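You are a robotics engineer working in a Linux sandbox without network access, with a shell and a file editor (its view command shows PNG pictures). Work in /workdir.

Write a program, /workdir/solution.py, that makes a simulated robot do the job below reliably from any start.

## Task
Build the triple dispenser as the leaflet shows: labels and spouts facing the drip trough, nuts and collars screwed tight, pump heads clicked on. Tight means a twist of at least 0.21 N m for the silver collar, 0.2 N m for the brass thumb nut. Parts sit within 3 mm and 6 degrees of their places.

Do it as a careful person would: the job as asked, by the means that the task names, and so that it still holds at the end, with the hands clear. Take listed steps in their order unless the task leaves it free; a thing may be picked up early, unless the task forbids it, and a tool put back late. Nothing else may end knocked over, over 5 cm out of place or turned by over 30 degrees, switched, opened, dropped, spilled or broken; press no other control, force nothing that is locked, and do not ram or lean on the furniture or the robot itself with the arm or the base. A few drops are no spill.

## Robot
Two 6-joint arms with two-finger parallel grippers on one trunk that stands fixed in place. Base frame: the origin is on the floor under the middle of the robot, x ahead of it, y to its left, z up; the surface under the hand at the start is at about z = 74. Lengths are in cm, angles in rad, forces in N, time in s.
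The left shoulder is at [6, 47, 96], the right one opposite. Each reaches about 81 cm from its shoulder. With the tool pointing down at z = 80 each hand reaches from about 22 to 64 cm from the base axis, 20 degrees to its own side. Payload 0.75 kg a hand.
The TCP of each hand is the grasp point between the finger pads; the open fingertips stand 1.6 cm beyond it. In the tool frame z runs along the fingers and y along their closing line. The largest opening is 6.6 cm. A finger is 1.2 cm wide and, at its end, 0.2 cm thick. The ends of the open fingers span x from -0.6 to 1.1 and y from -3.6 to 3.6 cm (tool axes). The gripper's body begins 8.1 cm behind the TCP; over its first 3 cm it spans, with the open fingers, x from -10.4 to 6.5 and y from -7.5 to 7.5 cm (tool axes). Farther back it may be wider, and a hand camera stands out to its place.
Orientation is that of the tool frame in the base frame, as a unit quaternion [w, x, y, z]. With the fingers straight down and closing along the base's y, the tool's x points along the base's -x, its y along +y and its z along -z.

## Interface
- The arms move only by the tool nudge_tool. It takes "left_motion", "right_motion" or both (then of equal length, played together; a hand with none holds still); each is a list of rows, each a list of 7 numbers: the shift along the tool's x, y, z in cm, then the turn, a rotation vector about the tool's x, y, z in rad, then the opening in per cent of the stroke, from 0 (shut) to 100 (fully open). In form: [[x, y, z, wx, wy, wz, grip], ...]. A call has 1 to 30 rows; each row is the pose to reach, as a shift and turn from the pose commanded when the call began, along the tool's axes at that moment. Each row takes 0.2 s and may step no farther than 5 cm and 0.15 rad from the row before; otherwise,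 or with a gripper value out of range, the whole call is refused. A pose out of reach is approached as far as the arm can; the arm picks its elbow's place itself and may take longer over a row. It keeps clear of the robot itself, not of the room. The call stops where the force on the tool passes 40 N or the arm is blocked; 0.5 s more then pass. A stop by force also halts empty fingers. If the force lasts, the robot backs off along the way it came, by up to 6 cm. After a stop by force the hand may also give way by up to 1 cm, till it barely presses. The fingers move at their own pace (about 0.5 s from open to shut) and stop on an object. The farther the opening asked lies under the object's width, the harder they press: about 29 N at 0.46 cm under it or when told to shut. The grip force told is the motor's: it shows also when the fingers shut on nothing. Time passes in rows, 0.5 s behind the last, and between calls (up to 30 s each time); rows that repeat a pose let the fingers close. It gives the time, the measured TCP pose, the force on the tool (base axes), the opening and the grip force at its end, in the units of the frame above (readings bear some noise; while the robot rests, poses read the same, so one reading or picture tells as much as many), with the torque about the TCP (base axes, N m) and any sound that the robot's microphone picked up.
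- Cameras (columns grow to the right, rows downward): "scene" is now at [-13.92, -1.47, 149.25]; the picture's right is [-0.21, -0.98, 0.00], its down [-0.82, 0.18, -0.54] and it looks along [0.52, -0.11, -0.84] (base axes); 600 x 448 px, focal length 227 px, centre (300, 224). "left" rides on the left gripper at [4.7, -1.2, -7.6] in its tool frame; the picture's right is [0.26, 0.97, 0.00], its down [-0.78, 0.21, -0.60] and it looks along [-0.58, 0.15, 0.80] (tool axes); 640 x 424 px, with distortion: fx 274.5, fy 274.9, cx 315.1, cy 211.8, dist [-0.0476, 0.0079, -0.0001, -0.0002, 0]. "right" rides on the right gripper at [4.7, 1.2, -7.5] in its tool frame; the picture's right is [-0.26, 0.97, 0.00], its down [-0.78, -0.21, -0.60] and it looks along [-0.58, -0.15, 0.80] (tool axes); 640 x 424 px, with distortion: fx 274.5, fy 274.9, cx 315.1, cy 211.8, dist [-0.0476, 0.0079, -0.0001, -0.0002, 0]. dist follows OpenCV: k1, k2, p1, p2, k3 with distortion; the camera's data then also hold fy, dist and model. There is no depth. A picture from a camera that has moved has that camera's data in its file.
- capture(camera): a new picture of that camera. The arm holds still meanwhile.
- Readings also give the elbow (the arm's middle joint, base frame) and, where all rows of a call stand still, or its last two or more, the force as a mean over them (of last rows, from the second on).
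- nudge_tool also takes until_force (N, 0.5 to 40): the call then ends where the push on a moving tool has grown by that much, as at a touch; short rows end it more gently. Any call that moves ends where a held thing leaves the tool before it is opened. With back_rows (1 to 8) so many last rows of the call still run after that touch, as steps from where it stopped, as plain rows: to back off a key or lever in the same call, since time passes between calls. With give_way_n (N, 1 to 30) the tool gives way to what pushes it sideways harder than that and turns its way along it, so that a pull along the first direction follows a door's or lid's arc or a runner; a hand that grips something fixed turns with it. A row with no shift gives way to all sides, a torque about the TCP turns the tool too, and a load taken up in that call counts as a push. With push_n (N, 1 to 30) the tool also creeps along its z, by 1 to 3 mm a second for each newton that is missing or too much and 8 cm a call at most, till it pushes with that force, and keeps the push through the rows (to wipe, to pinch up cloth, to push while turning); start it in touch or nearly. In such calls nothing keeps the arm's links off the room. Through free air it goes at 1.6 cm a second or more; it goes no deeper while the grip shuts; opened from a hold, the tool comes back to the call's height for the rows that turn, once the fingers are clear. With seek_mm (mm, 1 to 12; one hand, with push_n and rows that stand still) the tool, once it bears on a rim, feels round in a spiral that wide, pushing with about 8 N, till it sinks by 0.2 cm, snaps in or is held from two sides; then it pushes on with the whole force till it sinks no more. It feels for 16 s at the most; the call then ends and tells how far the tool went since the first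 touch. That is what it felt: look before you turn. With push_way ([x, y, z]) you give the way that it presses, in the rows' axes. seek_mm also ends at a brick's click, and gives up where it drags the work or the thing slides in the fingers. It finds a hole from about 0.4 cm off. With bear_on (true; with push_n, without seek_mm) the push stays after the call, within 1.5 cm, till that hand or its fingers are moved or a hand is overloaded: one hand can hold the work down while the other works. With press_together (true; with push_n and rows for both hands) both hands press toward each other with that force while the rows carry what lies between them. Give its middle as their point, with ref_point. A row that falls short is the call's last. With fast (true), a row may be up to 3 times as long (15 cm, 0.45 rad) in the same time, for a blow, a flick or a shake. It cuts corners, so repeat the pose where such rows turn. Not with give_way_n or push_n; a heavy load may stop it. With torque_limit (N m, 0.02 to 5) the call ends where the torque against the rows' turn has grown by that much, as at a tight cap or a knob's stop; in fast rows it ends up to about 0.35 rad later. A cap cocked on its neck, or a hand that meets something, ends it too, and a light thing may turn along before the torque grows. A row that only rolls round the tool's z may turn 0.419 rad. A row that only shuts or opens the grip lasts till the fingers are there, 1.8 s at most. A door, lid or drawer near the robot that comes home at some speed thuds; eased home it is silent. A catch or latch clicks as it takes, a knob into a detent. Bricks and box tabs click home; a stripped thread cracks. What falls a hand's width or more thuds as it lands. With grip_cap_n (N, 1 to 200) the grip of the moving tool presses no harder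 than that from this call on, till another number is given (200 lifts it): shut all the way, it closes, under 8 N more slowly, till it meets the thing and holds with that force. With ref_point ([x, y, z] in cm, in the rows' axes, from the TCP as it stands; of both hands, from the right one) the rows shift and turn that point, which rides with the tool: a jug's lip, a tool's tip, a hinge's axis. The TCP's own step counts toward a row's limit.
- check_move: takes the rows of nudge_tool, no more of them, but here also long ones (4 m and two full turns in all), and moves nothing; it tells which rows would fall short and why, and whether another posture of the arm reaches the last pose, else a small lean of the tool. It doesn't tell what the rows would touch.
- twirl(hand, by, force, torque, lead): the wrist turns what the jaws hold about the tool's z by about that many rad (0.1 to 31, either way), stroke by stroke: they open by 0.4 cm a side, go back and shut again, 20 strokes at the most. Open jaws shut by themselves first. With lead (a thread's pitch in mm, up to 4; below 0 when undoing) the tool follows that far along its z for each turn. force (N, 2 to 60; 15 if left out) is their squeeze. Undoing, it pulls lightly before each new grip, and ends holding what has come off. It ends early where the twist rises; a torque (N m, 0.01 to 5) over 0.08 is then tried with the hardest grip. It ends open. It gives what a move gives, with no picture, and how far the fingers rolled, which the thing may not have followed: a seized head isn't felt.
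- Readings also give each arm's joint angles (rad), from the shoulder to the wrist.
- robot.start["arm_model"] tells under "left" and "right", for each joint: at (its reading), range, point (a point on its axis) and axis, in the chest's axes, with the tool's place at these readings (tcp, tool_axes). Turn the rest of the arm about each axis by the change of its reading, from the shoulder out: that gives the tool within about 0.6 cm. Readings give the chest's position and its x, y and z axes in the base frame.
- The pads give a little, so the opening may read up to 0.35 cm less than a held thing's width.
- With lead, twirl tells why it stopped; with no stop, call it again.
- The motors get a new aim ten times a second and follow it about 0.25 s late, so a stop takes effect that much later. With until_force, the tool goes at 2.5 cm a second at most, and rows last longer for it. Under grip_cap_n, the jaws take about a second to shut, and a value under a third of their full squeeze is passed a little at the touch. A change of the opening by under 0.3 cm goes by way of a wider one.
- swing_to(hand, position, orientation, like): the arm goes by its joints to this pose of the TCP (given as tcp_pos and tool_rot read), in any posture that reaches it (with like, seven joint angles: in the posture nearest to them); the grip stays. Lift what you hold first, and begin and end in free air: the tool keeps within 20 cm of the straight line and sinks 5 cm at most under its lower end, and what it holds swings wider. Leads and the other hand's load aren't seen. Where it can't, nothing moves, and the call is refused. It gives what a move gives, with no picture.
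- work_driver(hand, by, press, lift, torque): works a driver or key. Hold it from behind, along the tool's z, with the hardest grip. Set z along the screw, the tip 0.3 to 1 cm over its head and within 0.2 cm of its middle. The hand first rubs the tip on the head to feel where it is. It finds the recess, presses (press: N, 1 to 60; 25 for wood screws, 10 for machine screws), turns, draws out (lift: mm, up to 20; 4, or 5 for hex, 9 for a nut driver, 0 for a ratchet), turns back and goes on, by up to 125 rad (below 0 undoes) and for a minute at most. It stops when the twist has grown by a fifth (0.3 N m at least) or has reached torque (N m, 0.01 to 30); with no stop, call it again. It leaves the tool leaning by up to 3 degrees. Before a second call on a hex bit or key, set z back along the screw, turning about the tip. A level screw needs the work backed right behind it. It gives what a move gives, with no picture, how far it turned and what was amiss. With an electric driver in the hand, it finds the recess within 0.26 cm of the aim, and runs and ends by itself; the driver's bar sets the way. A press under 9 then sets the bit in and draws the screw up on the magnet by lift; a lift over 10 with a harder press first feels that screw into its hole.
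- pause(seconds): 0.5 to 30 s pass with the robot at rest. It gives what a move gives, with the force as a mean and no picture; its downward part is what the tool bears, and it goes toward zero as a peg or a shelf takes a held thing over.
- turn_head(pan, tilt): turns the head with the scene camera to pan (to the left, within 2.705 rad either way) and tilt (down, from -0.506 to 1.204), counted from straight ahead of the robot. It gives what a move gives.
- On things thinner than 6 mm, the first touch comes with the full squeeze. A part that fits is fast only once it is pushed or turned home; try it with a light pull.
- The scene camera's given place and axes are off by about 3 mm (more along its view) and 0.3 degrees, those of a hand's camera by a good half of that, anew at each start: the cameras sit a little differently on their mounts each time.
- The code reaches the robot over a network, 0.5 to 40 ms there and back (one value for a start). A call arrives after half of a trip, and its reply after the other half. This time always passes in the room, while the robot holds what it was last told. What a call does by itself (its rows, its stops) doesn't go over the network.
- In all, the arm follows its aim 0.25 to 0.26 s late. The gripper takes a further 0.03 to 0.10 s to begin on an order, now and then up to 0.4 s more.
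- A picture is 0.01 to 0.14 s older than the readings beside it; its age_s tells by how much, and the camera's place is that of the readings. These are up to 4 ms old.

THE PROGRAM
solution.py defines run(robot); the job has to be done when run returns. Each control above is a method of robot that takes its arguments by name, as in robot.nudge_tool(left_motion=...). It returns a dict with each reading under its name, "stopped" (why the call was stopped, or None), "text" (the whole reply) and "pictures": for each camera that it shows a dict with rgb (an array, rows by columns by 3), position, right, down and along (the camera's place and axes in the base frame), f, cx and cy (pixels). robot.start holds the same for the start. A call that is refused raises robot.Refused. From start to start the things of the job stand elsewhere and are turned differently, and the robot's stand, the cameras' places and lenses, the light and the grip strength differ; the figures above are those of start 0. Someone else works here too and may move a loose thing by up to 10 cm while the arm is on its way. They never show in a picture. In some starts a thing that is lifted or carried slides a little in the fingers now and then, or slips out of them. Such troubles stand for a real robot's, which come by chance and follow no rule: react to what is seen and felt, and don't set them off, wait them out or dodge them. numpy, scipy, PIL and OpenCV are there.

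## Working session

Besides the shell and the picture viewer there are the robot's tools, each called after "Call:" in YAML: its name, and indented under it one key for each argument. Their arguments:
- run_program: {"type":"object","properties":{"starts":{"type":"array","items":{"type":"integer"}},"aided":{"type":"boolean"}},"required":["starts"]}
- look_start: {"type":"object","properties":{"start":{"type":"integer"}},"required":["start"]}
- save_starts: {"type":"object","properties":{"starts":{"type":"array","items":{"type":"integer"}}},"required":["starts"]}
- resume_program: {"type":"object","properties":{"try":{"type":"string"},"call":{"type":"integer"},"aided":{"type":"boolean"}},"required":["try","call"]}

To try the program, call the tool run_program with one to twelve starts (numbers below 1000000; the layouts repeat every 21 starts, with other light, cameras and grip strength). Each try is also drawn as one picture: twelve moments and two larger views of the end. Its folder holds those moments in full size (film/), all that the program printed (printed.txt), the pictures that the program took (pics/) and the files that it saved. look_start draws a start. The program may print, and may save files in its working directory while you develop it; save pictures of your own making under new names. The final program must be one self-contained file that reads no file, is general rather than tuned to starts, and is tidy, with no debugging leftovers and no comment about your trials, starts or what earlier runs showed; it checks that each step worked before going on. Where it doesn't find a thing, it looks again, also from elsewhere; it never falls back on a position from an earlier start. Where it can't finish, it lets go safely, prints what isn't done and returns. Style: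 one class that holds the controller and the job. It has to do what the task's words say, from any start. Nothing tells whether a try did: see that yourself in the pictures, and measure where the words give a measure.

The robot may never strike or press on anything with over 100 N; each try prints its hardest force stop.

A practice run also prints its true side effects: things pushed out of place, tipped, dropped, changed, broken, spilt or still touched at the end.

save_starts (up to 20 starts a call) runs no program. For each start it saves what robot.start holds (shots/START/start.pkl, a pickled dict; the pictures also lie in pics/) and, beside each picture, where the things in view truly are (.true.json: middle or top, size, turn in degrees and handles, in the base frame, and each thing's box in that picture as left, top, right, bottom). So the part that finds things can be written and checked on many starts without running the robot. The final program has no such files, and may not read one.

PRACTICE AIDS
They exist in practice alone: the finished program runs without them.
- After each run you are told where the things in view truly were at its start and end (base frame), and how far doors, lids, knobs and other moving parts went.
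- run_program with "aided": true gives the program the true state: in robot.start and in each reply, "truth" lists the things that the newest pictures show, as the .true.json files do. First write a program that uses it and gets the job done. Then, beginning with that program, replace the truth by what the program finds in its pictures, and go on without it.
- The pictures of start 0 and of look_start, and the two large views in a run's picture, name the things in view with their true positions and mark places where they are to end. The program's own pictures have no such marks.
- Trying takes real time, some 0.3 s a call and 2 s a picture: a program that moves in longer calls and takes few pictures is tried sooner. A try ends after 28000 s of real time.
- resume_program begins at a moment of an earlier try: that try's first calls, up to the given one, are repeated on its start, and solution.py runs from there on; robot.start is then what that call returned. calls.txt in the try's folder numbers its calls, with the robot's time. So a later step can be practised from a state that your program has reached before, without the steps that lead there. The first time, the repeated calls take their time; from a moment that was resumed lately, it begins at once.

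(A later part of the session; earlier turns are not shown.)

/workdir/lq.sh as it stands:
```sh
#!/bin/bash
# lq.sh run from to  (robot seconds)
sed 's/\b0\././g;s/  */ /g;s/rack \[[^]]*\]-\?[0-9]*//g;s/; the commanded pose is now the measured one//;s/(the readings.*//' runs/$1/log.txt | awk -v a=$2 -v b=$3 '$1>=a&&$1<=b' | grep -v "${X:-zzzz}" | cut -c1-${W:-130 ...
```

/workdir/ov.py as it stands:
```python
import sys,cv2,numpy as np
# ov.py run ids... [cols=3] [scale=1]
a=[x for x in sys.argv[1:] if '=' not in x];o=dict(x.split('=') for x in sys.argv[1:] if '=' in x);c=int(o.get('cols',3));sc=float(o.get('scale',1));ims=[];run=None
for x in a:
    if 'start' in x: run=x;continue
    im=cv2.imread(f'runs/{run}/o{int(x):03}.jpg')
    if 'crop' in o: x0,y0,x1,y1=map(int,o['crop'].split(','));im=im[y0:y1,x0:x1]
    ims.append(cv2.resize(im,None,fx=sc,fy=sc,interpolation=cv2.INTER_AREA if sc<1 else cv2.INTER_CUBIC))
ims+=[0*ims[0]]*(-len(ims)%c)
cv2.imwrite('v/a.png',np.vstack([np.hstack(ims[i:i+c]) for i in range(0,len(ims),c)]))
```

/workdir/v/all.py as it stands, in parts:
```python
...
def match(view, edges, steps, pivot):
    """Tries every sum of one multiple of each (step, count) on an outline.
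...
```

Call:
run_program:
  starts: [21,22,23,24,25,26,27,28,29,30,31]
  aided: true

```text
start 21: the program ran to its end; ended at 2126 s after 1380 calls; force stops 0; side effects: none; picture: runs/018_start21/film.png
truly, at the start (base frame, cm): dispenser rack middle [43.5, -12.2, 80.2], turned -90.0 degrees; shampoo bottle middle [41.1, 8.0, 80.3], turned -99.0 degrees; white pump middle [55.4, -35.7, 81.5], turned 86.0 degrees; conditioner bottle middle [67.8, 19.1, 80.3], turned -175.0 degrees; white pump middle [55.0, -41.2, 81.5], turned 86.0 degrees; body wash bottle middle [43.3, 37.8, 80.3], turned -125.0 degrees; white pump middle [54.5, -46.6, 81.5], turned 86.0 degrees; spacer sleeve middle [34.4, 33.1, 78.3], turned 102.0 degrees; spacer sleeve middle [47.5, 24.7, 78.3], turned 85.0 degrees; lock bar middle [63.0, -7.0, 75.6], turned -89.0 degrees; drip trough middle [30.8, -12.3, 75.3], turned -87.0 degrees; drip grid middle [31.3, -33.9, 75.7], turned -106.0 degrees; silver collar middle [57.1, -27.0, 74.9], turned -100.0 degrees; black pump head middle [64.5, -32.5, 75.0], turned 179.0 degrees; silver collar middle [42.0, -52.9, 74.9], turned -157.0 degrees; black pump head middle [32.5, -52.5, 75.0], turned -21.0 degrees
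truly, at the end (base frame, cm): dispenser rack middle [31.7, -6.6, 80.2], turned -91.0 degrees; shampoo bottle middle [34.0, 0.4, 81.1], turned -90.0 degrees; white pump middle [34.0, 0.4, 84.1], turned 133.0 degrees; conditioner bottle middle [33.9, -6.6, 81.1], turned -92.0 degrees; white pump middle [33.9, -6.7, 84.1], turned 131.0 degrees; body wash bottle middle [33.9, -13.6, 81.1], turned -92.0 degrees; white pump middle [33.9, -13.6, 84.1], turned 131.0 degrees; spacer sleeve middle [34.2, 6.2, 80.5], turned 71.0 degrees; spacer sleeve middle [33.8, -19.5, 80.5], turned 120.0 degrees; lock bar middle [34.1, -6.6, 85.0], turned -91.0 degrees; drip trough middle [28.3, -6.5, 76.1], turned -91.0 degrees; drip grid middle [28.3, -6.6, 76.9], turned -91.0 degrees; silver collar middle [34.0, 0.4, 87.0], turned 19.0 degrees; black pump head middle [32.3, 0.5, 90.7], turned -93.0 degrees; silver collar middle [33.9, -13.6, 87.0], turned -128.0 degrees; black pump head middle [32.3, -13.2, 90.7], turned -103.0 degrees
The dispenser is built.
>sh >gr >tr >nu D ~ ~ t g b >co ~ c ~ s >sl <the sleeve slipped from the fingers> seek:sleeve s s >ba ~ ~ ~ ~ <the bar does not go all the way in> ~ ~ <the bar does not go all the way in> b >nu n n p p p c c c h ~ h <the head does not click> h | anchors 29 real 4276 cpu 314 MB 299

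start 22: the program ran to its end; ended at 130 s after 79 calls; force stops 0; side effects: none; picture: runs/018_start22/film.png
truly, at the start (base frame, cm): dispenser rack middle [51.9, 4.1, 80.2], turned -92.0 degrees; shampoo bottle middle [43.8, 28.3, 80.3], turned 1.0 degrees; white pump middle [52.6, -19.7, 81.5], turned 83.0 degrees; conditioner bottle middle [60.0, 37.2, 80.3], turned -7.0 degrees; white pump middle [51.9, -25.2, 81.5], turned 83.0 degrees; body wash bottle middle [34.5, 21.8, 80.3], turned 171.0 degrees; white pump middle [51.3, -30.6, 81.5], turned 83.0 degrees; spacer sleeve middle [34.2, 33.3, 78.3], turned 125.0 degrees; spacer sleeve middle [50.1, 31.1, 78.3], turned 117.0 degrees; lock bar middle [66.3, 6.6, 75.6], turned -88.0 degrees; drip trough middle [30.5, 6.1, 75.3], turned 92.0 degrees; drip grid middle [35.5, -24.1, 75.7], turned -84.0 degrees; silver collar middle [39.9, -1.4, 74.9], turned -155.0 degrees; black pump head middle [42.8, -17.0, 75.0], turned -90.0 degrees; silver collar middle [37.0, -8.9, 74.9], turned 128.0 degrees; black pump head middle [41.8, -28.4, 75.0], turned 20.0 degrees
truly, at the end (base frame, cm): dispenser rack middle [51.9, 4.1, 80.2], turned -92.0 degrees; shampoo bottle middle [43.8, 28.3, 80.3], turned 1.0 degrees; white pump middle [52.6, -19.7, 81.5], turned 83.0 degrees; conditioner bottle middle [60.0, 37.2, 80.3], turned -7.0 degrees; white pump middle [51.9, -25.2, 81.5], turned 83.0 degrees; body wash bottle middle [34.5, 21.8, 80.3], turned 171.0 degrees; white pump middle [51.3, -30.6, 81.5], turned 83.0 degrees; spacer sleeve middle [34.2, 33.3, 78.3], turned 125.0 degrees; spacer sleeve middle [50.1, 31.1, 78.3], turned 117.0 degrees; lock bar middle [66.3, 6.6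, 75.6], turned -88.0 degrees; drip trough middle [30.5, 6.1, 75.3], turned 92.0 degrees; drip grid middle [35.5, -24.1, 75.7], turned -84.0 degrees; silver collar middle [39.9, -1.4, 74.9], turned -155.0 degrees; black pump head middle [42.8, -17.0, 75.0], turned -90.0 degrees; silver collar middle [37.0, -8.9, 74.9], turned 128.0 degrees; black pump head middle [41.8, -28.4, 75.0], turned 20.0 degrees
Giving up: not found: trough.
Not fitted: 1 x trough, 1 x grid, 1 x shampoo, 1 x conditioner, 1 x body wash, 2 x sleeve, 1 x bar, 2 x nut, 3 x pump, 3 x collar, 3 x head
| anchors 5 real 279 cpu 45 MB 363

start 23: the program ran to its end; ended at 3012 s after 1735 calls; force stops 0; side effects: none; picture: runs/018_start23/film.png
truly, at the start (base frame, cm): dispenser rack middle [45.8, 6.7, 80.2], turned -92.0 degrees; shampoo bottle middle [44.2, 28.6, 80.3], turned 175.0 degrees; white pump middle [57.2, -14.6, 81.5], turned 82.0 degrees; conditioner bottle middle [58.2, 43.2, 80.3], turned 165.0 degrees; white pump middle [56.4, -20.1, 81.5], turned 82.0 degrees; body wash bottle middle [34.2, 28.5, 80.3], turned -122.0 degrees; white pump middle [55.7, -25.5, 81.5], turned 82.0 degrees; spacer sleeve middle [29.8, 39.5, 78.3], turned 125.0 degrees; spacer sleeve middle [48.8, 34.9, 78.3], turned 105.0 degrees; lock bar middle [58.4, 7.4, 75.6], turned -83.0 degrees; drip trough middle [33.4, 2.4, 75.3], turned -97.0 degrees; drip grid middle [32.1, -29.1, 75.7], turned -77.0 degrees; silver collar middle [26.7, 17.1, 74.9], turned 23.0 degrees; black pump head middle [51.4, -35.1, 75.0], turned 160.0 degrees; silver collar middle [47.8, -12.3, 74.9], turned -115.0 degrees; black pump head middle [40.2, -41.1, 75.0], turned -60.0 degrees
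truly, at the end (base frame, cm): dispenser rack middle [33.2, -7.3, 80.2], turned -92.0 degrees; shampoo bottle middle [35.7, -0.4, 81.1], turned -93.0 degrees; white pump middle [57.2, -14.6, 81.5], turned 82.0 degrees; conditioner bottle middle [35.5, -7.3, 81.1], turned -92.0 degrees; white pump middle [56.4, -20.1, 81.5], turned 82.0 degrees; body wash bottle middle [35.2, -14.3, 81.1], turned -93.0 degrees; white pump middle [55.7, -25.5, 81.5], turned 82.0 degrees; spacer sleeve middle [35.9, 5.3, 80.5], turned 81.0 degrees; spacer sleeve middle [35.0, -20.2, 80.5], turned 21.0 degrees; lock bar middle [35.3, -7.5, 85.0], turned -92.0 degrees; drip trough middle [29.8, -7.2, 76.1], turned 88.0 degrees; drip grid middle [29.9, -7.0, 76.9], turned -92.0 degrees; silver collar middle [26.7, 17.1, 74.9], turned 23.0 degrees; black pump head middle [51.4, -35.1, 75.0], turned 160.0 degrees; silver collar middle [45.3, -23.6, 74.9], turned -130.0 degrees; black pump head middle [40.2, -41.1, 75.0], turned -60.0 degrees
Giving up: the nut does not get tight.
Not fitted: 2 x nut, 3 x pump, 3 x collar, 3 x head
>gr >tr >co D D ~ ~ <the trough does not go all the way in> ~ ~ <the trough does not go all the way in> ~ ~ <the trough does not go all the way in> ~ ~ ~ <the trough does not go all the way in> ~ ~ ~ <the trough does not go all the way in> t g b c s >sl s s b >nu <the nut slipped from the fingers> seek:nut <the nut does not get tight> <the nut was not caught on its thread> <the nut was not caught on its thread> <the nut was not caught on its thread> <the nut does not get tight> | anchors 3 real 6083 cpu 254 MB 279

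start 24: the program ran to its end; ended at 1279 s after 780 calls; force stops 0; side effects: none; picture: runs/018_start24/film.png
truly, at the start (base frame, cm): dispenser rack middle [46.4, -12.6, 80.2], turned 83.0 degrees; shampoo bottle middle [32.6, 2.9, 80.3], turned -49.0 degrees; white pump middle [50.9, -39.1, 81.5], turned 98.0 degrees; conditioner bottle middle [29.8, 23.8, 80.3], turned -154.0 degrees; white pump middle [51.7, -44.6, 81.5], turned 98.0 degrees; body wash bottle middle [56.2, 9.2, 80.3], turned 123.0 degrees; white pump middle [52.5, -50.0, 81.5], turned 98.0 degrees; spacer sleeve middle [38.3, 11.1, 78.3], turned 61.0 degrees; spacer sleeve middle [41.8, 29.6, 78.3], turned 53.0 degrees; lock bar middle [61.2, -12.8, 75.6], turned -90.0 degrees; drip trough middle [31.2, -21.0, 75.3], turned -70.0 degrees; drip grid middle [27.7, -46.5, 75.7], turned -94.0 degrees; silver collar middle [61.5, -33.0, 74.9], turned -95.0 degrees; black pump head middle [37.6, -36.6, 75.0], turned 34.0 degrees; silver collar middle [34.4, -44.7, 74.9], turned -79.0 degrees; black pump head middle [35.7, -55.0, 75.0], turned 151.0 degrees
truly, at the end (base frame, cm): dispenser rack middle [36.2, -6.4, 80.2], turned 90.0 degrees; shampoo bottle middle [34.1, -13.4, 81.1], turned 90.0 degrees; white pump middle [50.9, -39.1, 81.5], turned 98.0 degrees; conditioner bottle middle [34.0, -6.4, 81.1], turned 90.0 degrees; white pump middle [51.7, -44.6, 81.5], turned 98.0 degrees; body wash bottle middle [50.5, -0.9, 80.3], turned 134.0 degrees; white pump middle [52.5, -50.0, 81.5], turned 98.0 degrees; spacer sleeve middle [38.3, 11.1, 78.3], turned 61.0 degrees; spacer sleeve middle [41.8, 29.6, 78.3], turned 53.0 degrees; lock bar middle [61.2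, -12.8, 75.6], turned -90.0 degrees; drip trough middle [39.8, -6.4, 76.1], turned 90.0 degrees; drip grid middle [39.8, -6.2, 76.9], turned -90.0 degrees; silver collar middle [61.5, -33.0, 74.9], turned -95.0 degrees; black pump head middle [37.6, -36.6, 75.0], turned 34.0 degrees; silver collar middle [34.4, -44.7, 74.9], turned -79.0 degrees; black pump head middle [35.7, -55.0, 75.0], turned 151.0 degrees
Giving up: the body wash does not go in.
Not fitted: 1 x body wash, 2 x sleeve, 1 x bar, 2 x nut, 3 x pump, 3 x collar, 3 x head
>sh >tr D <the trough is not where it should be> seek:trough ~ ~ ~ t g >sh s c ~ ~ ~ ~ <the body wash does not go in> ~ ~ ~ ~ <the body wash does not go in> ~ ~ ~ ~ <the body wash does not go in> ~ ~ ~ ~ <the body wash does not go in> ~ ~ ~ ~ <the body wash does not go in> ~ ~ ~ ~ <the body wash does not go in> >bo | anchors 2 real 2905 cpu 168 MB 297

start 25: the program ran to its end; ended at 1977 s after 1199 calls; force stops 0; side effects: none; picture: runs/018_start25/film.png
truly, at the start (base frame, cm): dispenser rack middle [45.1, 6.1, 80.2], turned -93.0 degrees; shampoo bottle middle [28.8, 28.7, 80.3], turned 4.0 degrees; white pump middle [56.2, -20.1, 81.5], turned 81.0 degrees; conditioner bottle middle [39.0, 52.8, 80.3], turned -166.0 degrees; white pump middle [55.4, -25.5, 81.5], turned 81.0 degrees; body wash bottle middle [47.8, 27.7, 80.3], turned 96.0 degrees; white pump middle [54.5, -30.9, 81.5], turned 81.0 degrees; spacer sleeve middle [46.0, 34.4, 78.3], turned 51.0 degrees; spacer sleeve middle [34.7, 33.5, 78.3], turned 109.0 degrees; lock bar middle [59.2, 9.3, 75.6], turned -100.0 degrees; drip trough middle [32.1, 0.5, 75.3], turned 87.0 degrees; drip grid middle [39.9, -42.6, 75.7], turned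 -8.0 degrees; silver collar middle [44.2, -20.5, 74.9], turned -77.0 degrees; black pump head middle [35.0, -16.0, 75.0], turned 106.0 degrees; silver collar middle [33.1, -25.4, 74.9], turned -169.0 degrees; black pump head middle [56.9, -9.6, 75.0], turned 90.0 degrees
truly, at the end (base frame, cm): dispenser rack middle [31.9, -5.6, 80.2], turned -86.0 degrees; shampoo bottle middle [33.7, 1.6, 81.1], turned -87.0 degrees; white pump middle [33.6, 1.6, 84.1], turned 117.0 degrees; conditioner bottle middle [34.2, -5.4, 81.1], turned -87.0 degrees; white pump middle [34.2, -5.5, 84.1], turned 121.0 degrees; body wash bottle middle [34.6, -12.5, 81.1], turned -86.0 degrees; white pump middle [34.6, -12.6, 84.1], turned 109.0 degrees; spacer sleeve middle [33.3, 7.3, 80.5], turned 9.0 degrees; spacer sleeve middle [35.0, -18.2, 80.5], turned 23.0 degrees; lock bar middle [34.3, -5.5, 85.0], turned -86.0 degrees; drip trough middle [28.6, -5.9, 76.1], turned 94.0 degrees; drip grid middle [28.7, -5.8, 76.9], turned 94.0 degrees; silver collar middle [33.7, 1.6, 87.0], turned -146.0 degrees; black pump head middle [32.9, -12.7, 90.7], turned -85.0 degrees; silver collar middle [34.2, -5.4, 87.0], turned 126.0 degrees; black pump head middle [32.0, 1.4, 90.7], turned -85.0 degrees
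The dispenser is built.
>tr >he D t g ~ b c s >sl s s >ba ~ ~ ~ ~ b n ~ ~ ~ <the nut does not go all the way in> ~ n p p p c c c h >he ~ h h | anchors 18 real 4082 cpu 290 MB 278

start 26: the program ran to its end; ended at 753 s after 476 calls; force stops 0; side effects: none; picture: runs/018_start26/film.png
truly, at the start (base frame, cm): dispenser rack middle [53.2, -0.7, 80.2], turned -93.0 degrees; shampoo bottle middle [33.3, 5.9, 80.3], turned 103.0 degrees; white pump middle [60.5, -39.8, 81.5], turned 61.0 degrees; conditioner bottle middle [36.9, 37.0, 80.3], turned 132.0 degrees; white pump middle [57.8, -44.6, 81.5], turned 61.0 degrees; body wash bottle middle [66.7, 23.2, 80.3], turned 107.0 degrees; white pump middle [55.2, -49.4, 81.5], turned 61.0 degrees; spacer sleeve middle [39.4, 17.0, 78.3], turned 83.0 degrees; spacer sleeve middle [46.7, 27.8, 78.3], turned 74.0 degrees; lock bar middle [68.3, -15.4, 75.6], turned -91.0 degrees; drip trough middle [39.0, -10.2, 75.3], turned 70.0 degrees; drip grid middle [32.4, -48.1, 75.7], turned 77.0 degrees; silver collar middle [43.7, -40.9, 74.9], turned 80.0 degrees; black pump head middle [39.1, -25.6, 75.0], turned -155.0 degrees; silver collar middle [56.8, -25.3, 74.9], turned -42.0 degrees; black pump head middle [32.1, -33.7, 75.0], turned 24.0 degrees
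truly, at the end (base frame, cm): dispenser rack middle [36.3, -9.6, 80.2], turned -92.0 degrees; shampoo bottle middle [38.9, -2.8, 81.1], turned -92.0 degrees; white pump middle [60.5, -39.8, 81.5], turned 61.0 degrees; conditioner bottle middle [38.5, -9.7, 81.1], turned -92.0 degrees; white pump middle [57.8, -44.6, 81.5], turned 61.0 degrees; body wash bottle middle [38.3, -16.6, 81.1], turned -92.0 degrees; white pump middle [55.2, -49.4, 81.5], turned 61.0 degrees; spacer sleeve middle [38.0, -22.5, 80.5], turned 65.0 degrees; spacer sleeve middle [39.1, 3.0, 80.5], turned 29.0 degrees; lock bar middle [68.4, -15.4, 75.6], turned -91.0 degrees; drip trough middle [32.9, -9.4, 76.1], turned 88.0 degrees; drip grid middle [33.0, -9.2, 76.9], turned 88.0 degrees; silver collar middle [43.7, -40.9, 74.9], turned 80.0 degrees; black pump head middle [40.4, -29.1, 75.0], turned 150.0 degrees; silver collar middle [56.8, -25.3, 74.9], turned -42.0 degrees; black pump head middle [32.1, -33.7, 75.0], turned 24.0 degrees
Giving up: the bar was not caught.
Not fitted: 1 x bar, 2 x nut, 3 x pump, 3 x collar, 3 x head
>sh >tr >he >co >nu D ~ ~ <the trough does not go all the way in> t g >bo b c s >sl s s <the bar was not caught> <the fingers do not get around the bar> <the bar was not caught> <the bar was not caught> <the bar was not caught> <the bar was not caught> | anchors 11 real 1455 cpu 96 MB 278

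start 27: the program ran to its end; ended at 1850 s after 1139 calls; force stops 1, the hardest at 40 N; side effects: none; picture: runs/018_start27/film.png
truly, at the start (base frame, cm): dispenser rack middle [47.5, -1.0, 80.2], turned -87.0 degrees; shampoo bottle middle [60.6, 15.0, 80.3], turned -13.0 degrees; white pump middle [50.2, -28.3, 81.5], turned 83.0 degrees; conditioner bottle middle [26.3, 18.3, 80.3], turned 166.0 degrees; white pump middle [49.5, -33.8, 81.5], turned 83.0 degrees; body wash bottle middle [63.9, 23.9, 80.3], turned -65.0 degrees; white pump middle [48.9, -39.3, 81.5], turned 83.0 degrees; spacer sleeve middle [29.3, 35.0, 78.3], turned 69.0 degrees; spacer sleeve middle [35.2, 36.9, 78.3], turned 81.0 degrees; lock bar middle [61.1, -4.6, 75.6], turned -89.0 degrees; drip trough middle [34.9, 6.3, 75.3], turned -78.0 degrees; drip grid middle [38.0, -27.7, 75.7], turned 113.0 degrees; silver collar middle [70.3, -33.5, 74.9], turned -29.0 degrees; black pump head middle [65.1, -51.1, 75.0], turned -18.0 degrees; silver collar middle [57.8, -24.6, 74.9], turned 3.0 degrees; black pump head middle [51.7, -49.4, 75.0], turned -14.0 degrees
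truly, at the end (base frame, cm): dispenser rack middle [33.1, -7.7, 80.2], turned -91.0 degrees; shampoo bottle middle [35.6, -0.7, 81.1], turned -91.0 degrees; white pump middle [35.6, -0.6, 84.1], turned 108.0 degrees; conditioner bottle middle [35.4, -7.6, 81.1], turned -91.0 degrees; white pump middle [35.5, -7.7, 84.1], turned 122.0 degrees; body wash bottle middle [35.2, -14.6, 81.1], turned -91.0 degrees; white pump middle [35.3, -14.6, 84.1], turned 122.0 degrees; spacer sleeve middle [35.0, -20.5, 80.5], turned 10.0 degrees; spacer sleeve middle [35.6, 5.0, 80.5], turned 34.0 degrees; lock bar middle [35.4, -7.6, 85.0], turned 89.0 degrees; drip trough middle [29.7, -7.6, 76.1], turned -91.0 degrees; drip grid middle [29.8, -7.6, 76.9], turned 89.0 degrees; silver collar middle [35.2, -14.6, 87.0], turned -15.0 degrees; black pump head middle [33.5, -14.6, 90.7], turned -91.0 degrees; silver collar middle [35.6, -0.7, 87.0], turned -101.0 degrees; black pump head middle [33.7, -7.7, 90.7], turned -88.0 degrees
The dispenser is built.
>gr >tr D t g >bo b c s >sl s s >ba ~ ~ ~ ~ b >nu n ~ n p p p c c ~ c h ~ h h | anchors 19 real 3923 cpu 289 MB 277

start 28: the program ran to its end; ended at 2010 s after 1231 calls; force stops 0; side effects: none; picture: runs/018_start28/film.png
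truly, at the start (base frame, cm): dispenser rack middle [46.8, 4.0, 80.2], turned -92.0 degrees; shampoo bottle middle [31.1, 44.0, 80.3], turned 15.0 degrees; white pump middle [57.3, -19.7, 81.5], turned 88.0 degrees; conditioner bottle middle [31.3, 16.9, 80.3], turned -133.0 degrees; white pump middle [57.0, -25.2, 81.5], turned 88.0 degrees; body wash bottle middle [50.9, 27.6, 80.3], turned -167.0 degrees; white pump middle [56.8, -30.7, 81.5], turned 88.0 degrees; spacer sleeve middle [31.5, 33.9, 78.3], turned 105.0 degrees; spacer sleeve middle [44.6, 33.0, 78.3], turned 116.0 degrees; lock bar middle [60.8, 9.1, 75.6], turned -85.0 degrees; drip trough middle [31.5, -0.3, 75.3], turned 65.0 degrees; drip grid middle [28.1, -23.2, 75.7], turned -84.0 degrees; silver collar middle [36.8, -33.3, 74.9], turned 66.0 degrees; black pump head middle [42.2, -15.9, 75.0], turned 46.0 degrees; silver collar middle [65.2, -25.5, 74.9], turned -92.0 degrees; black pump head middle [34.6, -41.1, 75.0], turned 8.0 degrees
truly, at the end (base frame, cm): dispenser rack middle [33.0, -7.4, 80.2], turned -93.0 degrees; shampoo bottle middle [35.5, -0.5, 81.1], turned -94.0 degrees; white pump middle [35.5, -0.5, 84.1], turned 111.0 degrees; conditioner bottle middle [35.3, -7.4, 81.1], turned -92.0 degrees; white pump middle [35.4, -7.4, 84.1], turned 105.0 degrees; body wash bottle middle [35.0, -14.4, 81.1], turned -92.0 degrees; white pump middle [35.0, -14.4, 84.1], turned 117.0 degrees; spacer sleeve middle [35.8, 5.4, 80.5], turned 69.0 degrees; spacer sleeve middle [34.7, -20.2, 80.5], turned 40.0 degrees; lock bar middle [35.2, -7.5, 85.0], turned -93.0 degrees; drip trough middle [29.6, -7.2, 76.1], turned 88.0 degrees; drip grid middle [29.7, -7.4, 76.9], turned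 -92.0 degrees; silver collar middle [35.0, -14.4, 87.0], turned 85.0 degrees; black pump head middle [33.3, -14.3, 90.7], turned -93.0 degrees; silver collar middle [35.5, -0.5, 87.0], turned -8.0 degrees; black pump head middle [33.6, -7.3, 90.7], turned -94.0 degrees
Giving up: there is no way to move the head.
Not fitted: 1 x head
>co >gr >tr >he D D <the rack is not where it should be> seek:rack ~ t g ~ b ~ c s >sl ~ s ~ s ~ b >nu n <the nut is not where it should be> seek:nut n p p p c ~ c D >co ~ c ~ ~ h h <there is no way to move the head> <there is no way to move the head> <there is no way to move the head> <there is no way to move the head> <there is no way to move the head> <there is no way to move the head> | anchors 19 real 4143 cpu 298 MB 298

start 29: the program ran to its end; ended at 1807 s after 1145 calls; force stops 0; side effects: none; picture: runs/018_start29/film.png
truly, at the start (base frame, cm): dispenser rack middle [45.7, -8.7, 80.2], turned -86.0 degrees; shampoo bottle middle [63.4, 28.2, 80.3], turned -1.0 degrees; white pump middle [47.3, -29.8, 81.5], turned 109.0 degrees; conditioner bottle middle [35.6, 15.4, 80.3], turned -145.0 degrees; white pump middle [49.2, -35.0, 81.5], turned 109.0 degrees; body wash bottle middle [51.3, 13.2, 80.3], turned 3.0 degrees; white pump middle [51.0, -40.2, 81.5], turned 109.0 degrees; spacer sleeve middle [46.6, 24.0, 78.3], turned 91.0 degrees; spacer sleeve middle [33.3, 27.0, 78.3], turned 103.0 degrees; lock bar middle [60.0, -3.1, 75.6], turned -83.0 degrees; drip trough middle [33.2, -6.5, 75.3], turned -91.0 degrees; drip grid middle [33.3, -44.8, 75.7], turned 128.0 degrees; silver collar middle [60.5, -34.7, 74.9], turned -119.0 degrees; black pump head middle [26.0, -1.4, 75.0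], turned -36.0 degrees; silver collar middle [31.1, -25.0, 74.9], turned 45.0 degrees; black pump head middle [37.8, -30.0, 75.0], turned -154.0 degrees
truly, at the end (base frame, cm): dispenser rack middle [32.3, -8.3, 80.2], turned -96.0 degrees; shampoo bottle middle [35.3, -1.7, 81.1], turned -97.0 degrees; white pump middle [35.3, -1.6, 84.1], turned 143.0 degrees; conditioner bottle middle [34.5, -8.5, 81.1], turned -97.0 degrees; white pump middle [34.5, -8.5, 84.1], turned 146.0 degrees; body wash bottle middle [33.8, -15.5, 81.1], turned -97.0 degrees; white pump middle [33.8, -15.4, 84.1], turned 161.0 degrees; spacer sleeve middle [33.1, -21.3, 80.5], turned 26.0 degrees; spacer sleeve middle [35.9, 4.2, 80.5], turned 66.0 degrees; lock bar middle [34.5, -8.4, 85.0], turned -96.0 degrees; drip trough middle [29.0, -7.8, 76.1], turned -96.0 degrees; drip grid middle [28.9, -7.9, 76.9], turned -96.0 degrees; silver collar middle [33.8, -15.5, 87.0], turned -105.0 degrees; black pump head middle [32.1, -15.3, 90.7], turned -96.0 degrees; silver collar middle [34.5, -8.5, 87.0], turned 48.0 degrees; black pump head middle [33.6, -1.4, 90.9], turned -97.0 degrees
The dispenser is built.
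>tr >he >co D t g >bo b c s >sl s s >ba b >nu n ~ n p p p c c c h h h | anchors 16 real 3792 cpu 278 MB 278

start 30: the program ran to its end; ended at 323 s after 160 calls; force stops 0; side effects: none; picture: runs/018_start30/film.png
truly, at the start (base frame, cm): dispenser rack middle [51.9, 2.3, 80.2], turned -95.0 degrees; shampoo bottle middle [62.6, 26.9, 80.3], turned -109.0 degrees; white pump middle [54.4, -19.4, 81.5], turned 91.0 degrees; conditioner bottle middle [47.8, 47.3, 80.3], turned 82.0 degrees; white pump middle [54.5, -24.9, 81.5], turned 91.0 degrees; body wash bottle middle [39.3, 32.3, 80.3], turned -72.0 degrees; white pump middle [54.6, -30.4, 81.5], turned 91.0 degrees; spacer sleeve middle [46.2, 29.3, 78.3], turned 86.0 degrees; spacer sleeve middle [55.8, 36.1, 78.3], turned 90.0 degrees; lock bar middle [64.4, 7.0, 75.6], turned -90.0 degrees; drip trough middle [39.3, 14.3, 75.3], turned -93.0 degrees; drip grid middle [43.7, -42.6, 75.7], turned 166.0 degrees; silver collar middle [70.9, -28.8, 74.9], turned -86.0 degrees; black pump head middle [45.6, -30.1, 75.0], turned -50.0 degrees; silver collar middle [35.0, -31.3, 74.9], turned 104.0 degrees; black pump head middle [28.2, -41.3, 75.0], turned -2.0 degrees
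truly, at the end (base frame, cm): dispenser rack middle [36.9, -9.8, 80.2], turned -91.0 degrees; shampoo bottle middle [62.6, 26.9, 80.3], turned -109.0 degrees; white pump middle [52.7, -22.2, 81.5], turned 101.0 degrees; conditioner bottle middle [48.6, 47.3, 80.3], turned 71.0 degrees; white pump middle [53.8, -27.5, 81.5], turned 102.0 degrees; body wash bottle middle [39.3, 32.3, 80.3], turned -72.0 degrees; white pump middle [54.9, -32.9, 81.5], turned 102.0 degrees; spacer sleeve middle [46.2, 29.3, 78.3], turned 86.0 degrees; spacer sleeve middle [55.8, 36.1, 78.3], turned 90.0 degrees; lock bar middle [64.4, 7.0, 75.6], turned -90.0 degrees; drip trough middle [44.8, 54.5, 75.8], turned 72.0 degrees; drip grid middle [43.7, -42.6, 75.7], turned 166.0 degrees; silver collar middle [70.9, -28.8, 74.9], turned -86.0 degrees; black pump head middle [45.6, -30.1, 75.0], turned -50.0 degrees; silver collar middle [35.0, -31.3, 74.9], turned 104.0 degrees; black pump head middle [28.2, -41.3, 75.0], turned -2.0 degrees
Giving up: the trough is not where it should be.
Not fitted: 1 x trough, 1 x grid, 1 x shampoo, 1 x conditioner, 1 x body wash, 2 x sleeve, 1 x bar, 2 x nut, 3 x pump, 3 x collar, 3 x head
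>tr >he D D <the trough slipped from the fingers> seek:trough <the trough is not where it should be> seek:trough <the trough is not where it should be> seek:trough <the trough is not where it should be> seek:trough <the trough is not where it should be> seek:trough <the trough is not where it should be> | anchors 4 real 563 cpu 56 MB 278

start 31: the program ran to its end; ended at 2317 s after 1413 calls; force stops 0; side effects: none; picture: runs/018_start31/film.png
truly, at the start (base frame, cm): dispenser rack middle [47.2, -5.2, 80.2], turned 96.0 degrees; shampoo bottle middle [32.3, 8.2, 80.3], turned -169.0 degrees; white pump middle [57.5, -33.6, 81.5], turned 87.0 degrees; conditioner bottle middle [46.8, 38.6, 80.3], turned 30.0 degrees; white pump middle [57.3, -39.1, 81.5], turned 87.0 degrees; body wash bottle middle [51.4, 16.7, 80.3], turned 114.0 degrees; white pump middle [57.0, -44.6, 81.5], turned 87.0 degrees; spacer sleeve middle [46.3, 30.2, 78.3], turned 118.0 degrees; spacer sleeve middle [37.5, 38.3, 78.3], turned 128.0 degrees; lock bar middle [63.7, -2.3, 75.6], turned -85.0 degrees; drip trough middle [32.6, -8.1, 75.3], turned -87.0 degrees; drip grid middle [31.9, -39.8, 75.7], turned 109.0 degrees; silver collar middle [42.5, -31.4, 74.9], turned 172.0 degrees; black pump head middle [72.2, -28.1, 75.0], turned -98.0 degrees; silver collar middle [26.9, -5.3, 74.9], turned 176.0 degrees; black pump head middle [30.2, -24.0, 75.0], turned 137.0 degrees
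truly, at the end (base frame, cm): dispenser rack middle [37.9, -8.1, 80.2], turned 87.0 degrees; shampoo bottle middle [35.4, -14.9, 81.1], turned 86.0 degrees; white pump middle [36.1, -1.0, 84.1], turned 130.0 degrees; conditioner bottle middle [35.8, -8.0, 81.1], turned 87.0 degrees; white pump middle [35.8, -8.0, 84.1], turned 129.0 degrees; body wash bottle middle [36.1, -1.0, 81.1], turned 87.0 degrees; white pump middle [35.4, -14.9, 84.1], turned 147.0 degrees; spacer sleeve middle [35.0, -20.8, 80.5], turned 58.0 degrees; spacer sleeve middle [36.3, 4.8, 80.5], turned 86.0 degrees; lock bar middle [35.8, -7.9, 85.0], turned -93.0 degrees; drip trough middle [41.5, -8.2, 76.1], turned -93.0 degrees; silver collar middle [35.8, -8.0, 87.0], turned -163.0 degrees; black pump head middle [37.8, -1.1, 90.7], turned 86.0 degrees; silver collar middle [36.1, -1.0, 87.0], turned 119.0 degrees; black pump head middle [37.1, -15.0, 90.7], turned 86.0 degrees; silver collar middle [35.4, -14.9, 87.0], turned 96.0 degrees
The dispenser is built.
>sh >tr >he D ~ ~ <the trough does not go all the way in> ~ ~ <the trough does not go all the way in> ~ ~ ~ ~ <the trough does not go in> ~ ~ ~ ~ <the trough does not go in> ~ ~ ~ t g >sh ~ s c b >sl ~ s ~ s D >ba ~ ~ ~ <the bar does not go all the way in> ~ ~ ~ ~ ~ <the bar does not go all the way in> b >nu n n p p p c c c h h >he h | anchors 18 real 4639 cpu 316 MB 278
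```

```bash
cd /workdir; ./lq.sh 018_start23 0 620 | grep -v "width\|  in \[" | sed -n '1,200p' | awk '/== fit trough/{f=1} f' | head -70
```

```text
 193 c112 == fit trough
 193 c112 grasp trough left 7 0 .3 [42.6 44.4 74.0]
 196 c114 #29 l trough [-.92 .44 -.00]0 
 199 c116 #30 l trough [-.94 .41 -.00]0 
 202 c118 in [.16 -.00 .71]
 220 c122 lower 2.05 [.14 -.08 2.40][-.4 -.3 .1] F [0 -2 1]
 220 c123 #31 r trough [-.27 .92 .06]1  [.33 -.07 2.37][.1 -1.8 .3]
 220 c124 #32 l trough [-.20 .71 .01]0  [.28 -.25 2.22][-.7 -1.3 -.2]
 226 c130 #33 r trough [-.21 .72 -.04]0  [.28 -.06 2.17][-.2 -.1 .0]
 226 c131 #34 l trough [-.25 .70 .21]0  [.21 -.06 2.41][.3 .2 .3]
 235 c138 #35 l trough [-.26 .68 .25]1  [.10 .02 2.35][.7 .1 -.1]
 241 c143 lower .70 [.03 -.05 .88][-.2 -.1 .0] F [-3 7 3]
 244 c145 lower .30 [.04 -.18 .85][-.3 -.1 .2] F [-0 -0 -0] TOUCH [-3 4 6]
 248 c147 lower -.35 [.05 -.40 .81][-1.1 -.3 .2] F [3 -6 3] TOUCH [-2 3 13]
 258 c148 wiggle .2 [.00 -.13 .85][-.1 .1 .0]
 262 c150 lower -.35 [.07 -.40 .87][-.8 -.5 .3] F [1 -2 -1] TOUCH [-3 5 12]
 273 c151 wiggle .4 [-.04 -.10 .80][-.1 .1 -.2]
 277 c153 lower -.35 [.05 -.33 .83][-.5 -.3 .2] F [-3 2 0] TOUCH [-3 6 14]
 277 c153 TROUBLE the trough does not go all the way in
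 278 c154 == fit trough
 281 c157 #36 r trough [-.34 .94 .84]0  [.14 .18 2.84][-.9 .0 -.1]
 281 c158 #37 l trough [-.31 .73 .85]0  [.16 .07 2.75][-3.3 .3 .1]
 289 c164 #38 r trough [-.40 .81 .03]1  [-.01 -.14 2.43][.3 .1 -.1]
 289 c165 #39 l trough [-.39 .73 .09]1  [.02 -.21 2.50][.1 -.0 -.1]
 291 c167 #40 l trough [-.37 .77 .20]0  [-.06 -.06 1.80][.4 .1 .1]
 299 c172 lower .70 [.05 -.09 .87][-.4 .1 .1] F [-1 1 1]
 301 c174 lower .30 [.09 -.38 .83][-.8 -.5 .2] F [2 -4 1] TOUCH [0 0 9]
 306 c176 lower -.35 [.07 -.48 .82][-1.2 -.2 .2] F [3 -7 2] TOUCH [-2 4 16]
 318 c177 wiggle .2 [.03 -.24 .88][-.5 -.1 -.1]
 322 c179 lower -.35 [.06 -.31 .80][-.9 -.5 .2] F [4 -8 2] TOUCH [-4 8 14]
 333 c180 wiggle .4 [-.02 -.20 .77][-.3 .0 -.2]
 336 c182 lower -.35 [.08 -.39 .77][-.9 -.4 .1] F [2 -6 4] TOUCH [-3 6 15]
 336 c182 TROUBLE the trough does not go all the way in
 338 c183 == fit trough
 339 c185 #41 r trough [-.36 .90 .73]0  [.12 .04 2.54][-1.0 -.2 .0]
 339 c186 #42 l trough [-.36 .69 .65]0  [.12 -.07 2.45][-3.2 .1 -.0]
 346 c192 #43 r trough [-.32 .80 .05]1  [.06 -.16 2.16][-.0 -.3 -.2]
 346 c193 #44 l trough [-.30 .73 .06]1  [.09 -.22 2.16][-.4 -.3 -.3]
 352 c199 #45 l trough [-.33 .74 .02]0  [-.03 -.10 1.82][-.4 .0 -.2]
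 359 c204 lower .70 [.08 -.20 .96][-.6 -.3 .0] F [-1 2 3]
 361 c205 lower .30 [.09 -.42 .70][-.8 -.2 .0] F [-4 10 3]
 364 c207 lower -.35 [.12 -.52 .73][-1.0 -.5 .1] F [2 -7 1] TOUCH [-1 1 14]
 376 c208 wiggle .2 [.07 .03 .74][-.0 -.2 .0]
 379 c210 lower -.35 [.12 -.57 .71][-.9 -.5 .0] F [-1 3 1] TOUCH [-6 12 10]
 392 c211 wiggle .4 [-.02 -.10 .66][-.2 -.1 -.1]
 396 c213 lower -.35 [.13 -.51 .74][-1.0 -.5 .1] F [-4 6 -0] TOUCH [1 -1 15]
 396 c213 TROUBLE the trough does not go all the way in
 397 c214 == fit trough
 398 c216 #46 r trough [-.28 .91 .53]0  [.01 .26 2.23][-.3 .1 .1]
 398 c217 #47 l trough [-.29 .73 .51]0  [-.01 .07 2.21][-3.0 .5 -.1]
 401 c219 #48 r trough [-.29 .72 .03]0  [-.00 -.03 1.83][.1 -.3 .2]
 401 c220 #49 l trough [-.20 .83 -.14]0  [.01 -.02 1.66][-.2 -.3 -.1]
 403 c221 lower .70 [-.05 -.45 1.19][-.7 -.3 -.3] F [-1 3 3]
 408 c223 lower .30 [-.01 -.38 1.25][-1.0 -.1 -.1] F [-2 5 -1] TOUCH [-1 1 12]
 420 c224 wiggle .25 [.04 -.10 1.18][-.3 -.2 -.3]
 421 c225 lower .70 [.06 -.30 1.03][-.7 -.3 -.0] F [-3 8 2]
 424 c227 lower .30 [.09 -.51 .76][-1.1 -.6 .0] F [4 -8 -1] TOUCH [3 -7 6]
 428 c229 lower -.35 [.12 -.28 .49][-.6 -.2 -.4] F [3 -8 -0] TOUCH [-0 1 12]
 439 c230 wiggle .2 [.05 -.09 .45][-.4 .0 -.2]
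 442 c232 lower -.35 [.13 -.47 .48][-1.0 -.5 -.4] F [-2 2 -1] TOUCH [-5 12 7]
 454 c233 wiggle .4 [-.00 -.10 .49][.0 -.2 -.4]
 457 c235 lower -.35 [.13 -.45 .73][-1.0 -.5 -.3] F [0 -1 -1] TOUCH [-4 11 9]
 457 c235 TROUBLE the trough does not go all the way in
 458 c236 == fit trough
 467 c239 #50 r trough [-.30 .21 .52]-0  [.39 .06 2.62][1.6 -.7 -.5]
 467 c240 #51 l trough [-.42 .19 .61]0  [.25 .03 2.71][4.4 -.7 -.0]
 474 c246 #52 r trough [-.39 .22 .07]0  [.10 .06 1.47][-1.0 .0 -.1]
 474 c247 #53 l trough [-.45 .20 .25]0  [.03 .04 1.65][-.1 .3 -.1]
 479 c249 lower .70 [.20 -.08 1.58][-.7 -.2 .1] F [3 -6 2] TOUCH [-3 9 12]
 491 c250 wiggle .25 [-.22 -.05 1.54][-.2 .3 .0]
```

```bash
cd /workdir && grep -n "#2[6-9] \|#3[0-9] \|#5[0-9] \|#6[0-2] " runs/018_start23/log.txt | cut -c1-150 | head -30; python3 ov.py 018_start23 33 34 50 51 cols=2
```

```text
39:  181 c103    #26 r  rack [-0.35 0.26 0.03]0 rack [-0.35 0.26 0.03]0
40:  183 c105    #27 r  rack [-0.34 0.27 0.04]0 rack [-0.34 0.27 0.04]0
43:  193 c112    #28 r  rack [-0.35 0.40 0.03]0 rack [-0.35 0.40 0.03]0
47:  196 c114    #29 l  trough [-0.92 0.44 -0.00]0 rack [-0.34 0.41 0.03]0
48:  199 c116    #30 l  trough [-0.94 0.41 -0.00]0 rack [-0.35 0.41 0.03]0
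52:  220 c123    #31 r  trough [-0.27 0.92 0.06]1 rack [-0.34 0.51 0.03]0 [0.33 -0.07 2.37][0.1 -1.8 0.3]
53:  220 c124    #32 l  trough [-0.20 0.71 0.01]0 rack [-0.32 0.47 0.04]0 [0.28 -0.25 2.22][-0.7 -1.3 -0.2]
54:  226 c130    #33 r  trough [-0.21 0.72 -0.04]0 rack [-0.33 0.50 0.04]0 [0.28 -0.06 2.17][-0.2 -0.1 0.0]
55:  226 c131    #34 l  trough [-0.25 0.70 0.21]0 rack [-0.30 0.47 0.04]0 [0.21 -0.06 2.41][0.3 0.2 0.3]
56:  235 c138    #35 l  trough [-0.26 0.68 0.25]1 rack [-0.30 0.47 0.05]0 [0.10 0.02 2.35][0.7 0.1 -0.1]
66:  281 c157    #36 r  trough [-0.34 0.94 0.84]0 rack [-0.32 0.47 0.04]0 [0.14 0.18 2.84][-0.9 0.0 -0.1]
67:  281 c158    #37 l  trough [-0.31 0.73 0.85]0 rack [-0.31 0.47 0.05]0 [0.16 0.07 2.75][-3.3 0.3 0.1]
68:  289 c164    #38 r  trough [-0.40 0.81 0.03]1 rack [-0.33 0.47 0.05]0 [-0.01 -0.14 2.43][0.3 0.1 -0.1]
69:  289 c165    #39 l  trough [-0.39 0.73 0.09]1 rack [-0.35 0.46 0.05]0 [0.02 -0.21 2.50][0.1 -0.0 -0.1]
110:  467 c239    #50 r  trough [-0.30 0.21 0.52]-0 rack [-0.33 0.47 0.05]0 [0.39 0.06 2.62][1.6 -0.7 -0.5]
111:  467 c240    #51 l  trough [-0.42 0.19 0.61]0 rack [-0.31 0.47 0.05]0 [0.25 0.03 2.71][4.4 -0.7 -0.0]
112:  474 c246    #52 r  trough [-0.39 0.22 0.07]0 rack [-0.33 0.47 0.05]0 [0.10 0.06 1.47][-1.0 0.0 -0.1]
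113:  474 c247    #53 l  trough [-0.45 0.20 0.25]0 rack [-0.32 0.47 0.04]0 [0.03 0.04 1.65][-0.1 0.3 -0.1]
125:  530 c264    #54 r  trough [-0.44 0.17 0.18]0 rack [-0.33 0.47 0.04]0 [0.04 0.01 2.48][0.0 -0.0 -0.1]
126:  530 c265    #55 l  trough [-0.44 0.23 -0.03]0 rack [-0.33 0.47 0.04]0 [0.05 0.08 2.28][1.2 -0.3 -0.1]
127:  533 c267    #56 r  trough [-0.30 0.26 0.13]1 rack [-0.32 0.47 0.04]0 [0.09 0.10 2.04][-0.8 -0.3 0.3]
128:  533 c268    #57 l  trough [-0.34 0.24 0.05]1 rack [-0.29 0.48 0.04]0 [0.01 0.07 1.86][-0.2 -0.4 0.4]
129:  539 c273    #58 l  trough [-0.41 0.25 0.26]0 rack [-0.28 0.48 0.04]0 [-0.07 -0.02 1.66][-0.2 -0.8 -0.0]
132:  553 c284    #59 l  trough [-0.29 0.32 0.03]0 rack [-0.29 0.48 0.04]0
135:  556 c286    #60 r  grid [-0.04 0.45 0.00]1 rack [-0.30 0.47 0.04]0
136:  559 c288    #61 r  grid [-0.05 0.45 0.00]1 rack [-0.30 0.48 0.04]0
139:  579 c298    #62 l  grid [-0.38 0.32 0.10]1 rack [-0.28 0.36 0.04]0 [0.19 0.51 3.47][1.4 -1.5 -1.3]
```

View /workdir/v/a.png

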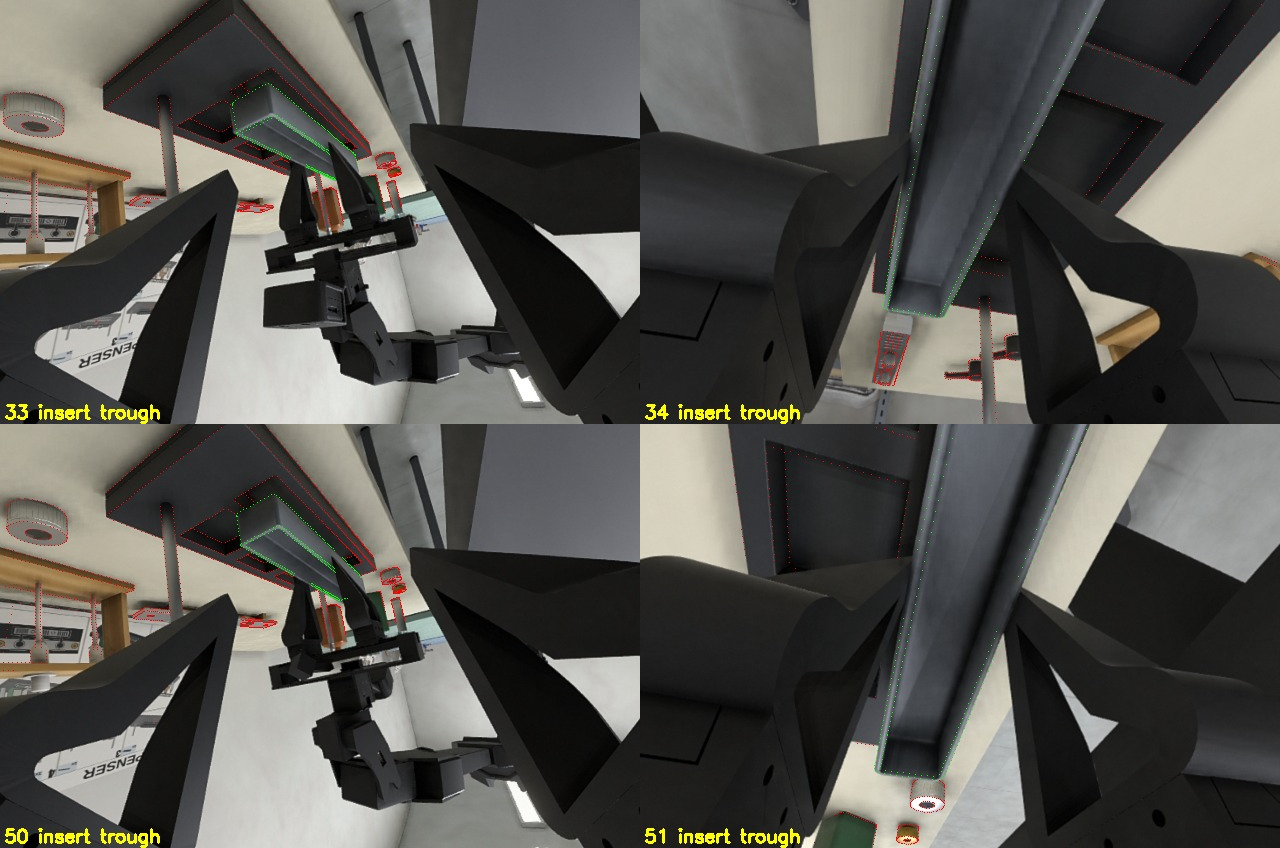

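```bash
cd /workdir && cat > lr.py <<'E'
import sys,re,numpy as np
# lr.py run t0 t1 [grep-out] : log with part error relative to the rack's
run,a,b=sys.argv[1],float(sys.argv[2]),float(sys.argv[3]);out=sys.argv[4] if len(sys.argv)>4 else 'zzz'
for l in open(f'/workdir/runs/{run}/log.txt'):
    m=re.match(r'\s*(\d+) c\d+\s+(.*)',l)
    if not m or not a<=int(m[1])<=b or re.search(out,l): continue
    s=m[2];k=re.search(r'(\[[^\]]*\])(-?\d*) rack (\[[^\]]*\])(-?\d*)',s)
    if k and not s.split()[2]=='rack':
        v=np.array(k[1][1:-1].split(),float)-np.array(k[3][1:-1].split(),float);s=s[:k.start()]+'e['+' '.join(f'{x:.2f}' for x in v)+']'+k[2]+s[k.end():]
    else: s=re.sub(r' rack (\[[^\]]*\]-?\d*|-)( |$)',' ',s[::-1].replace('','',0)[::-1],count=1) if s.count('rack')>1 else s
    s=re.sub(r'\b0\.','.',s);s=re.sub(' +',' ',s).replace('-.00','0').replace('.00','0').replace('-0 ','0 ').replace('-0]','0]')
    print(m[1],s[:140])
E
grep -n "== fit\|TROUBLE" runs/018_start24/log.txt | awk '{print $2,$4,$5,$6,$7}' | tr '\n' ';'; echo; python3 lr.py 018_start24 450 720 "width" | awk '/fit body/{f=1} f' | head -52
```

```text
136 == fit trough ;147 TROUBLE the trough is;159 == fit trough ;243 == fit grid ;290 == fit shampoo ;371 == fit conditioner ;416 == fit body wash;580 TROUBLE the body wash;582 == fit body wash;721 TROUBLE the body wash;722 == fit body wash;867 TROUBLE the body wash;869 == fit body wash;994 TROUBLE the body wash;995 == fit body wash;1119 TROUBLE the body wash;1120 == fit body wash;1252 TROUBLE the body wash;
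582 == fit body wash
584 #84 r body wash e[-.21 .04 .29]-12 [-.14 .35 2.55][.2 .2 .8]
584 #85 l body wash e[-.33 .58 .28]-12 [-.25 .90 2.54][3.0 1.0 1.0]
592 #86 r body wash e[-.14 .28 .09]-12 [.14 -.01 1.74][-.0 -.5 .0]
592 #87 l body wash e[-.08 .32 .13]-12 [.19 .03 1.78][.2 -.5 .1]
598 #88 l body wash e[-.36 .34 .14]-12 [-.20 .15 1.69][.5 .3 -.6]
606 lower .70 [.21 -.33 1.52][-1.0 -.0 .7] F [0 -1 1] TOUCH [-3 4 11]
615 wiggle .25 [.03 .04 1.55][-.2 -.1 .1]
618 lower .70 [.17 -.46 1.52][-1.1 -.1 .6] F [0 0 1] TOUCH [0 0 11]
619 #89 r body wash e[-.10 .09 .18]-12 [.27 -.29 1.93][-.8 -.4 .3]
619 #90 l body wash e[-.17 0 .24]-13 [.21 -.38 1.99][-1.1 -.4 .0]
625 #91 r body wash e[-.20 .17 .14]-12 [-.03 .18 1.99][-.1 .1 .3]
625 #92 l body wash e[-.22 .19 .10]-12 [-.04 .20 1.95][-.0 .1 .2]
631 #93 l body wash e[-.26 .25 .20]-13 [.02 .16 2.15][.2 -.1 -.1]
641 lower .70 [.26 -.28 1.53][-.6 -.3 .4] F [0 1 0] TOUCH [-1 0 10]
652 wiggle .4 [.08 -.17 1.68][-.5 -.2 .1]
655 lower .70 [.26 -.54 1.52][-1.0 -.6 .5] F [-1 0 2] TOUCH [1 0 11]
656 #94 r body wash e[-.14 .13 .19]-13 [.33 -.46 2.04][-1.0 -.6 1.2]
656 #95 l body wash e[-.20 .09 .12]-13 [.28 -.50 2.07][-.9 -.4 1.1]
664 #96 r body wash e[-.35 .23 .20]-13 [-.08 .04 1.85][-.2 .2 .5]
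664 #97 l body wash e[-.22 .12 .17]-13 [-.04 .03 1.82][-.2 .2 .5]
669 #98 l body wash e[-.22 .15 .10]-13 [-.04 .16 1.75][-.0 -.1 .0]
674 lower .70 [.48 -.54 1.50][-1.2 -.6 .3] F [1 -2 -1] TOUCH [1 1 11]
684 wiggle .6 [.17 .05 1.51][-.3 -.1 .1]
687 lower .70 [.37 -.24 1.53][-.7 -.3 .2] F [2 0 1] TOUCH [-4 7 9]
688 #99 r body wash e[-.22 0 .22]-12 [.16 .01 2.17][-.2 -.1 .7]
688 #100 l body wash e[-.29 .45 .23]-11 [.09 .46 2.27][2.5 .7 1.5]
695 #101 r body wash e[-.23 .28 .24]-12 [-.06 .09 1.69][.3 -.3 -.0]
695 #102 l body wash e[-.27 .24 .18]-12 [0 .15 1.63][.7 -.4 .2]
700 #103 l body wash e[-.20 .12 .12]-11 [-.04 -.07 1.77][-.0 -.2 .1]
708 lower .70 [.09 -.35 1.52][-.8 .0 .8] F [0 2 0] TOUCH [-1 2 10]
717 wiggle .4 [.05 .08 1.52][-.1 -.2 .2]
720 lower .70 [.09 -.38 1.48][-.9 -.0 .7] F [-1 1 1] TOUCH [-2 3 10]
```

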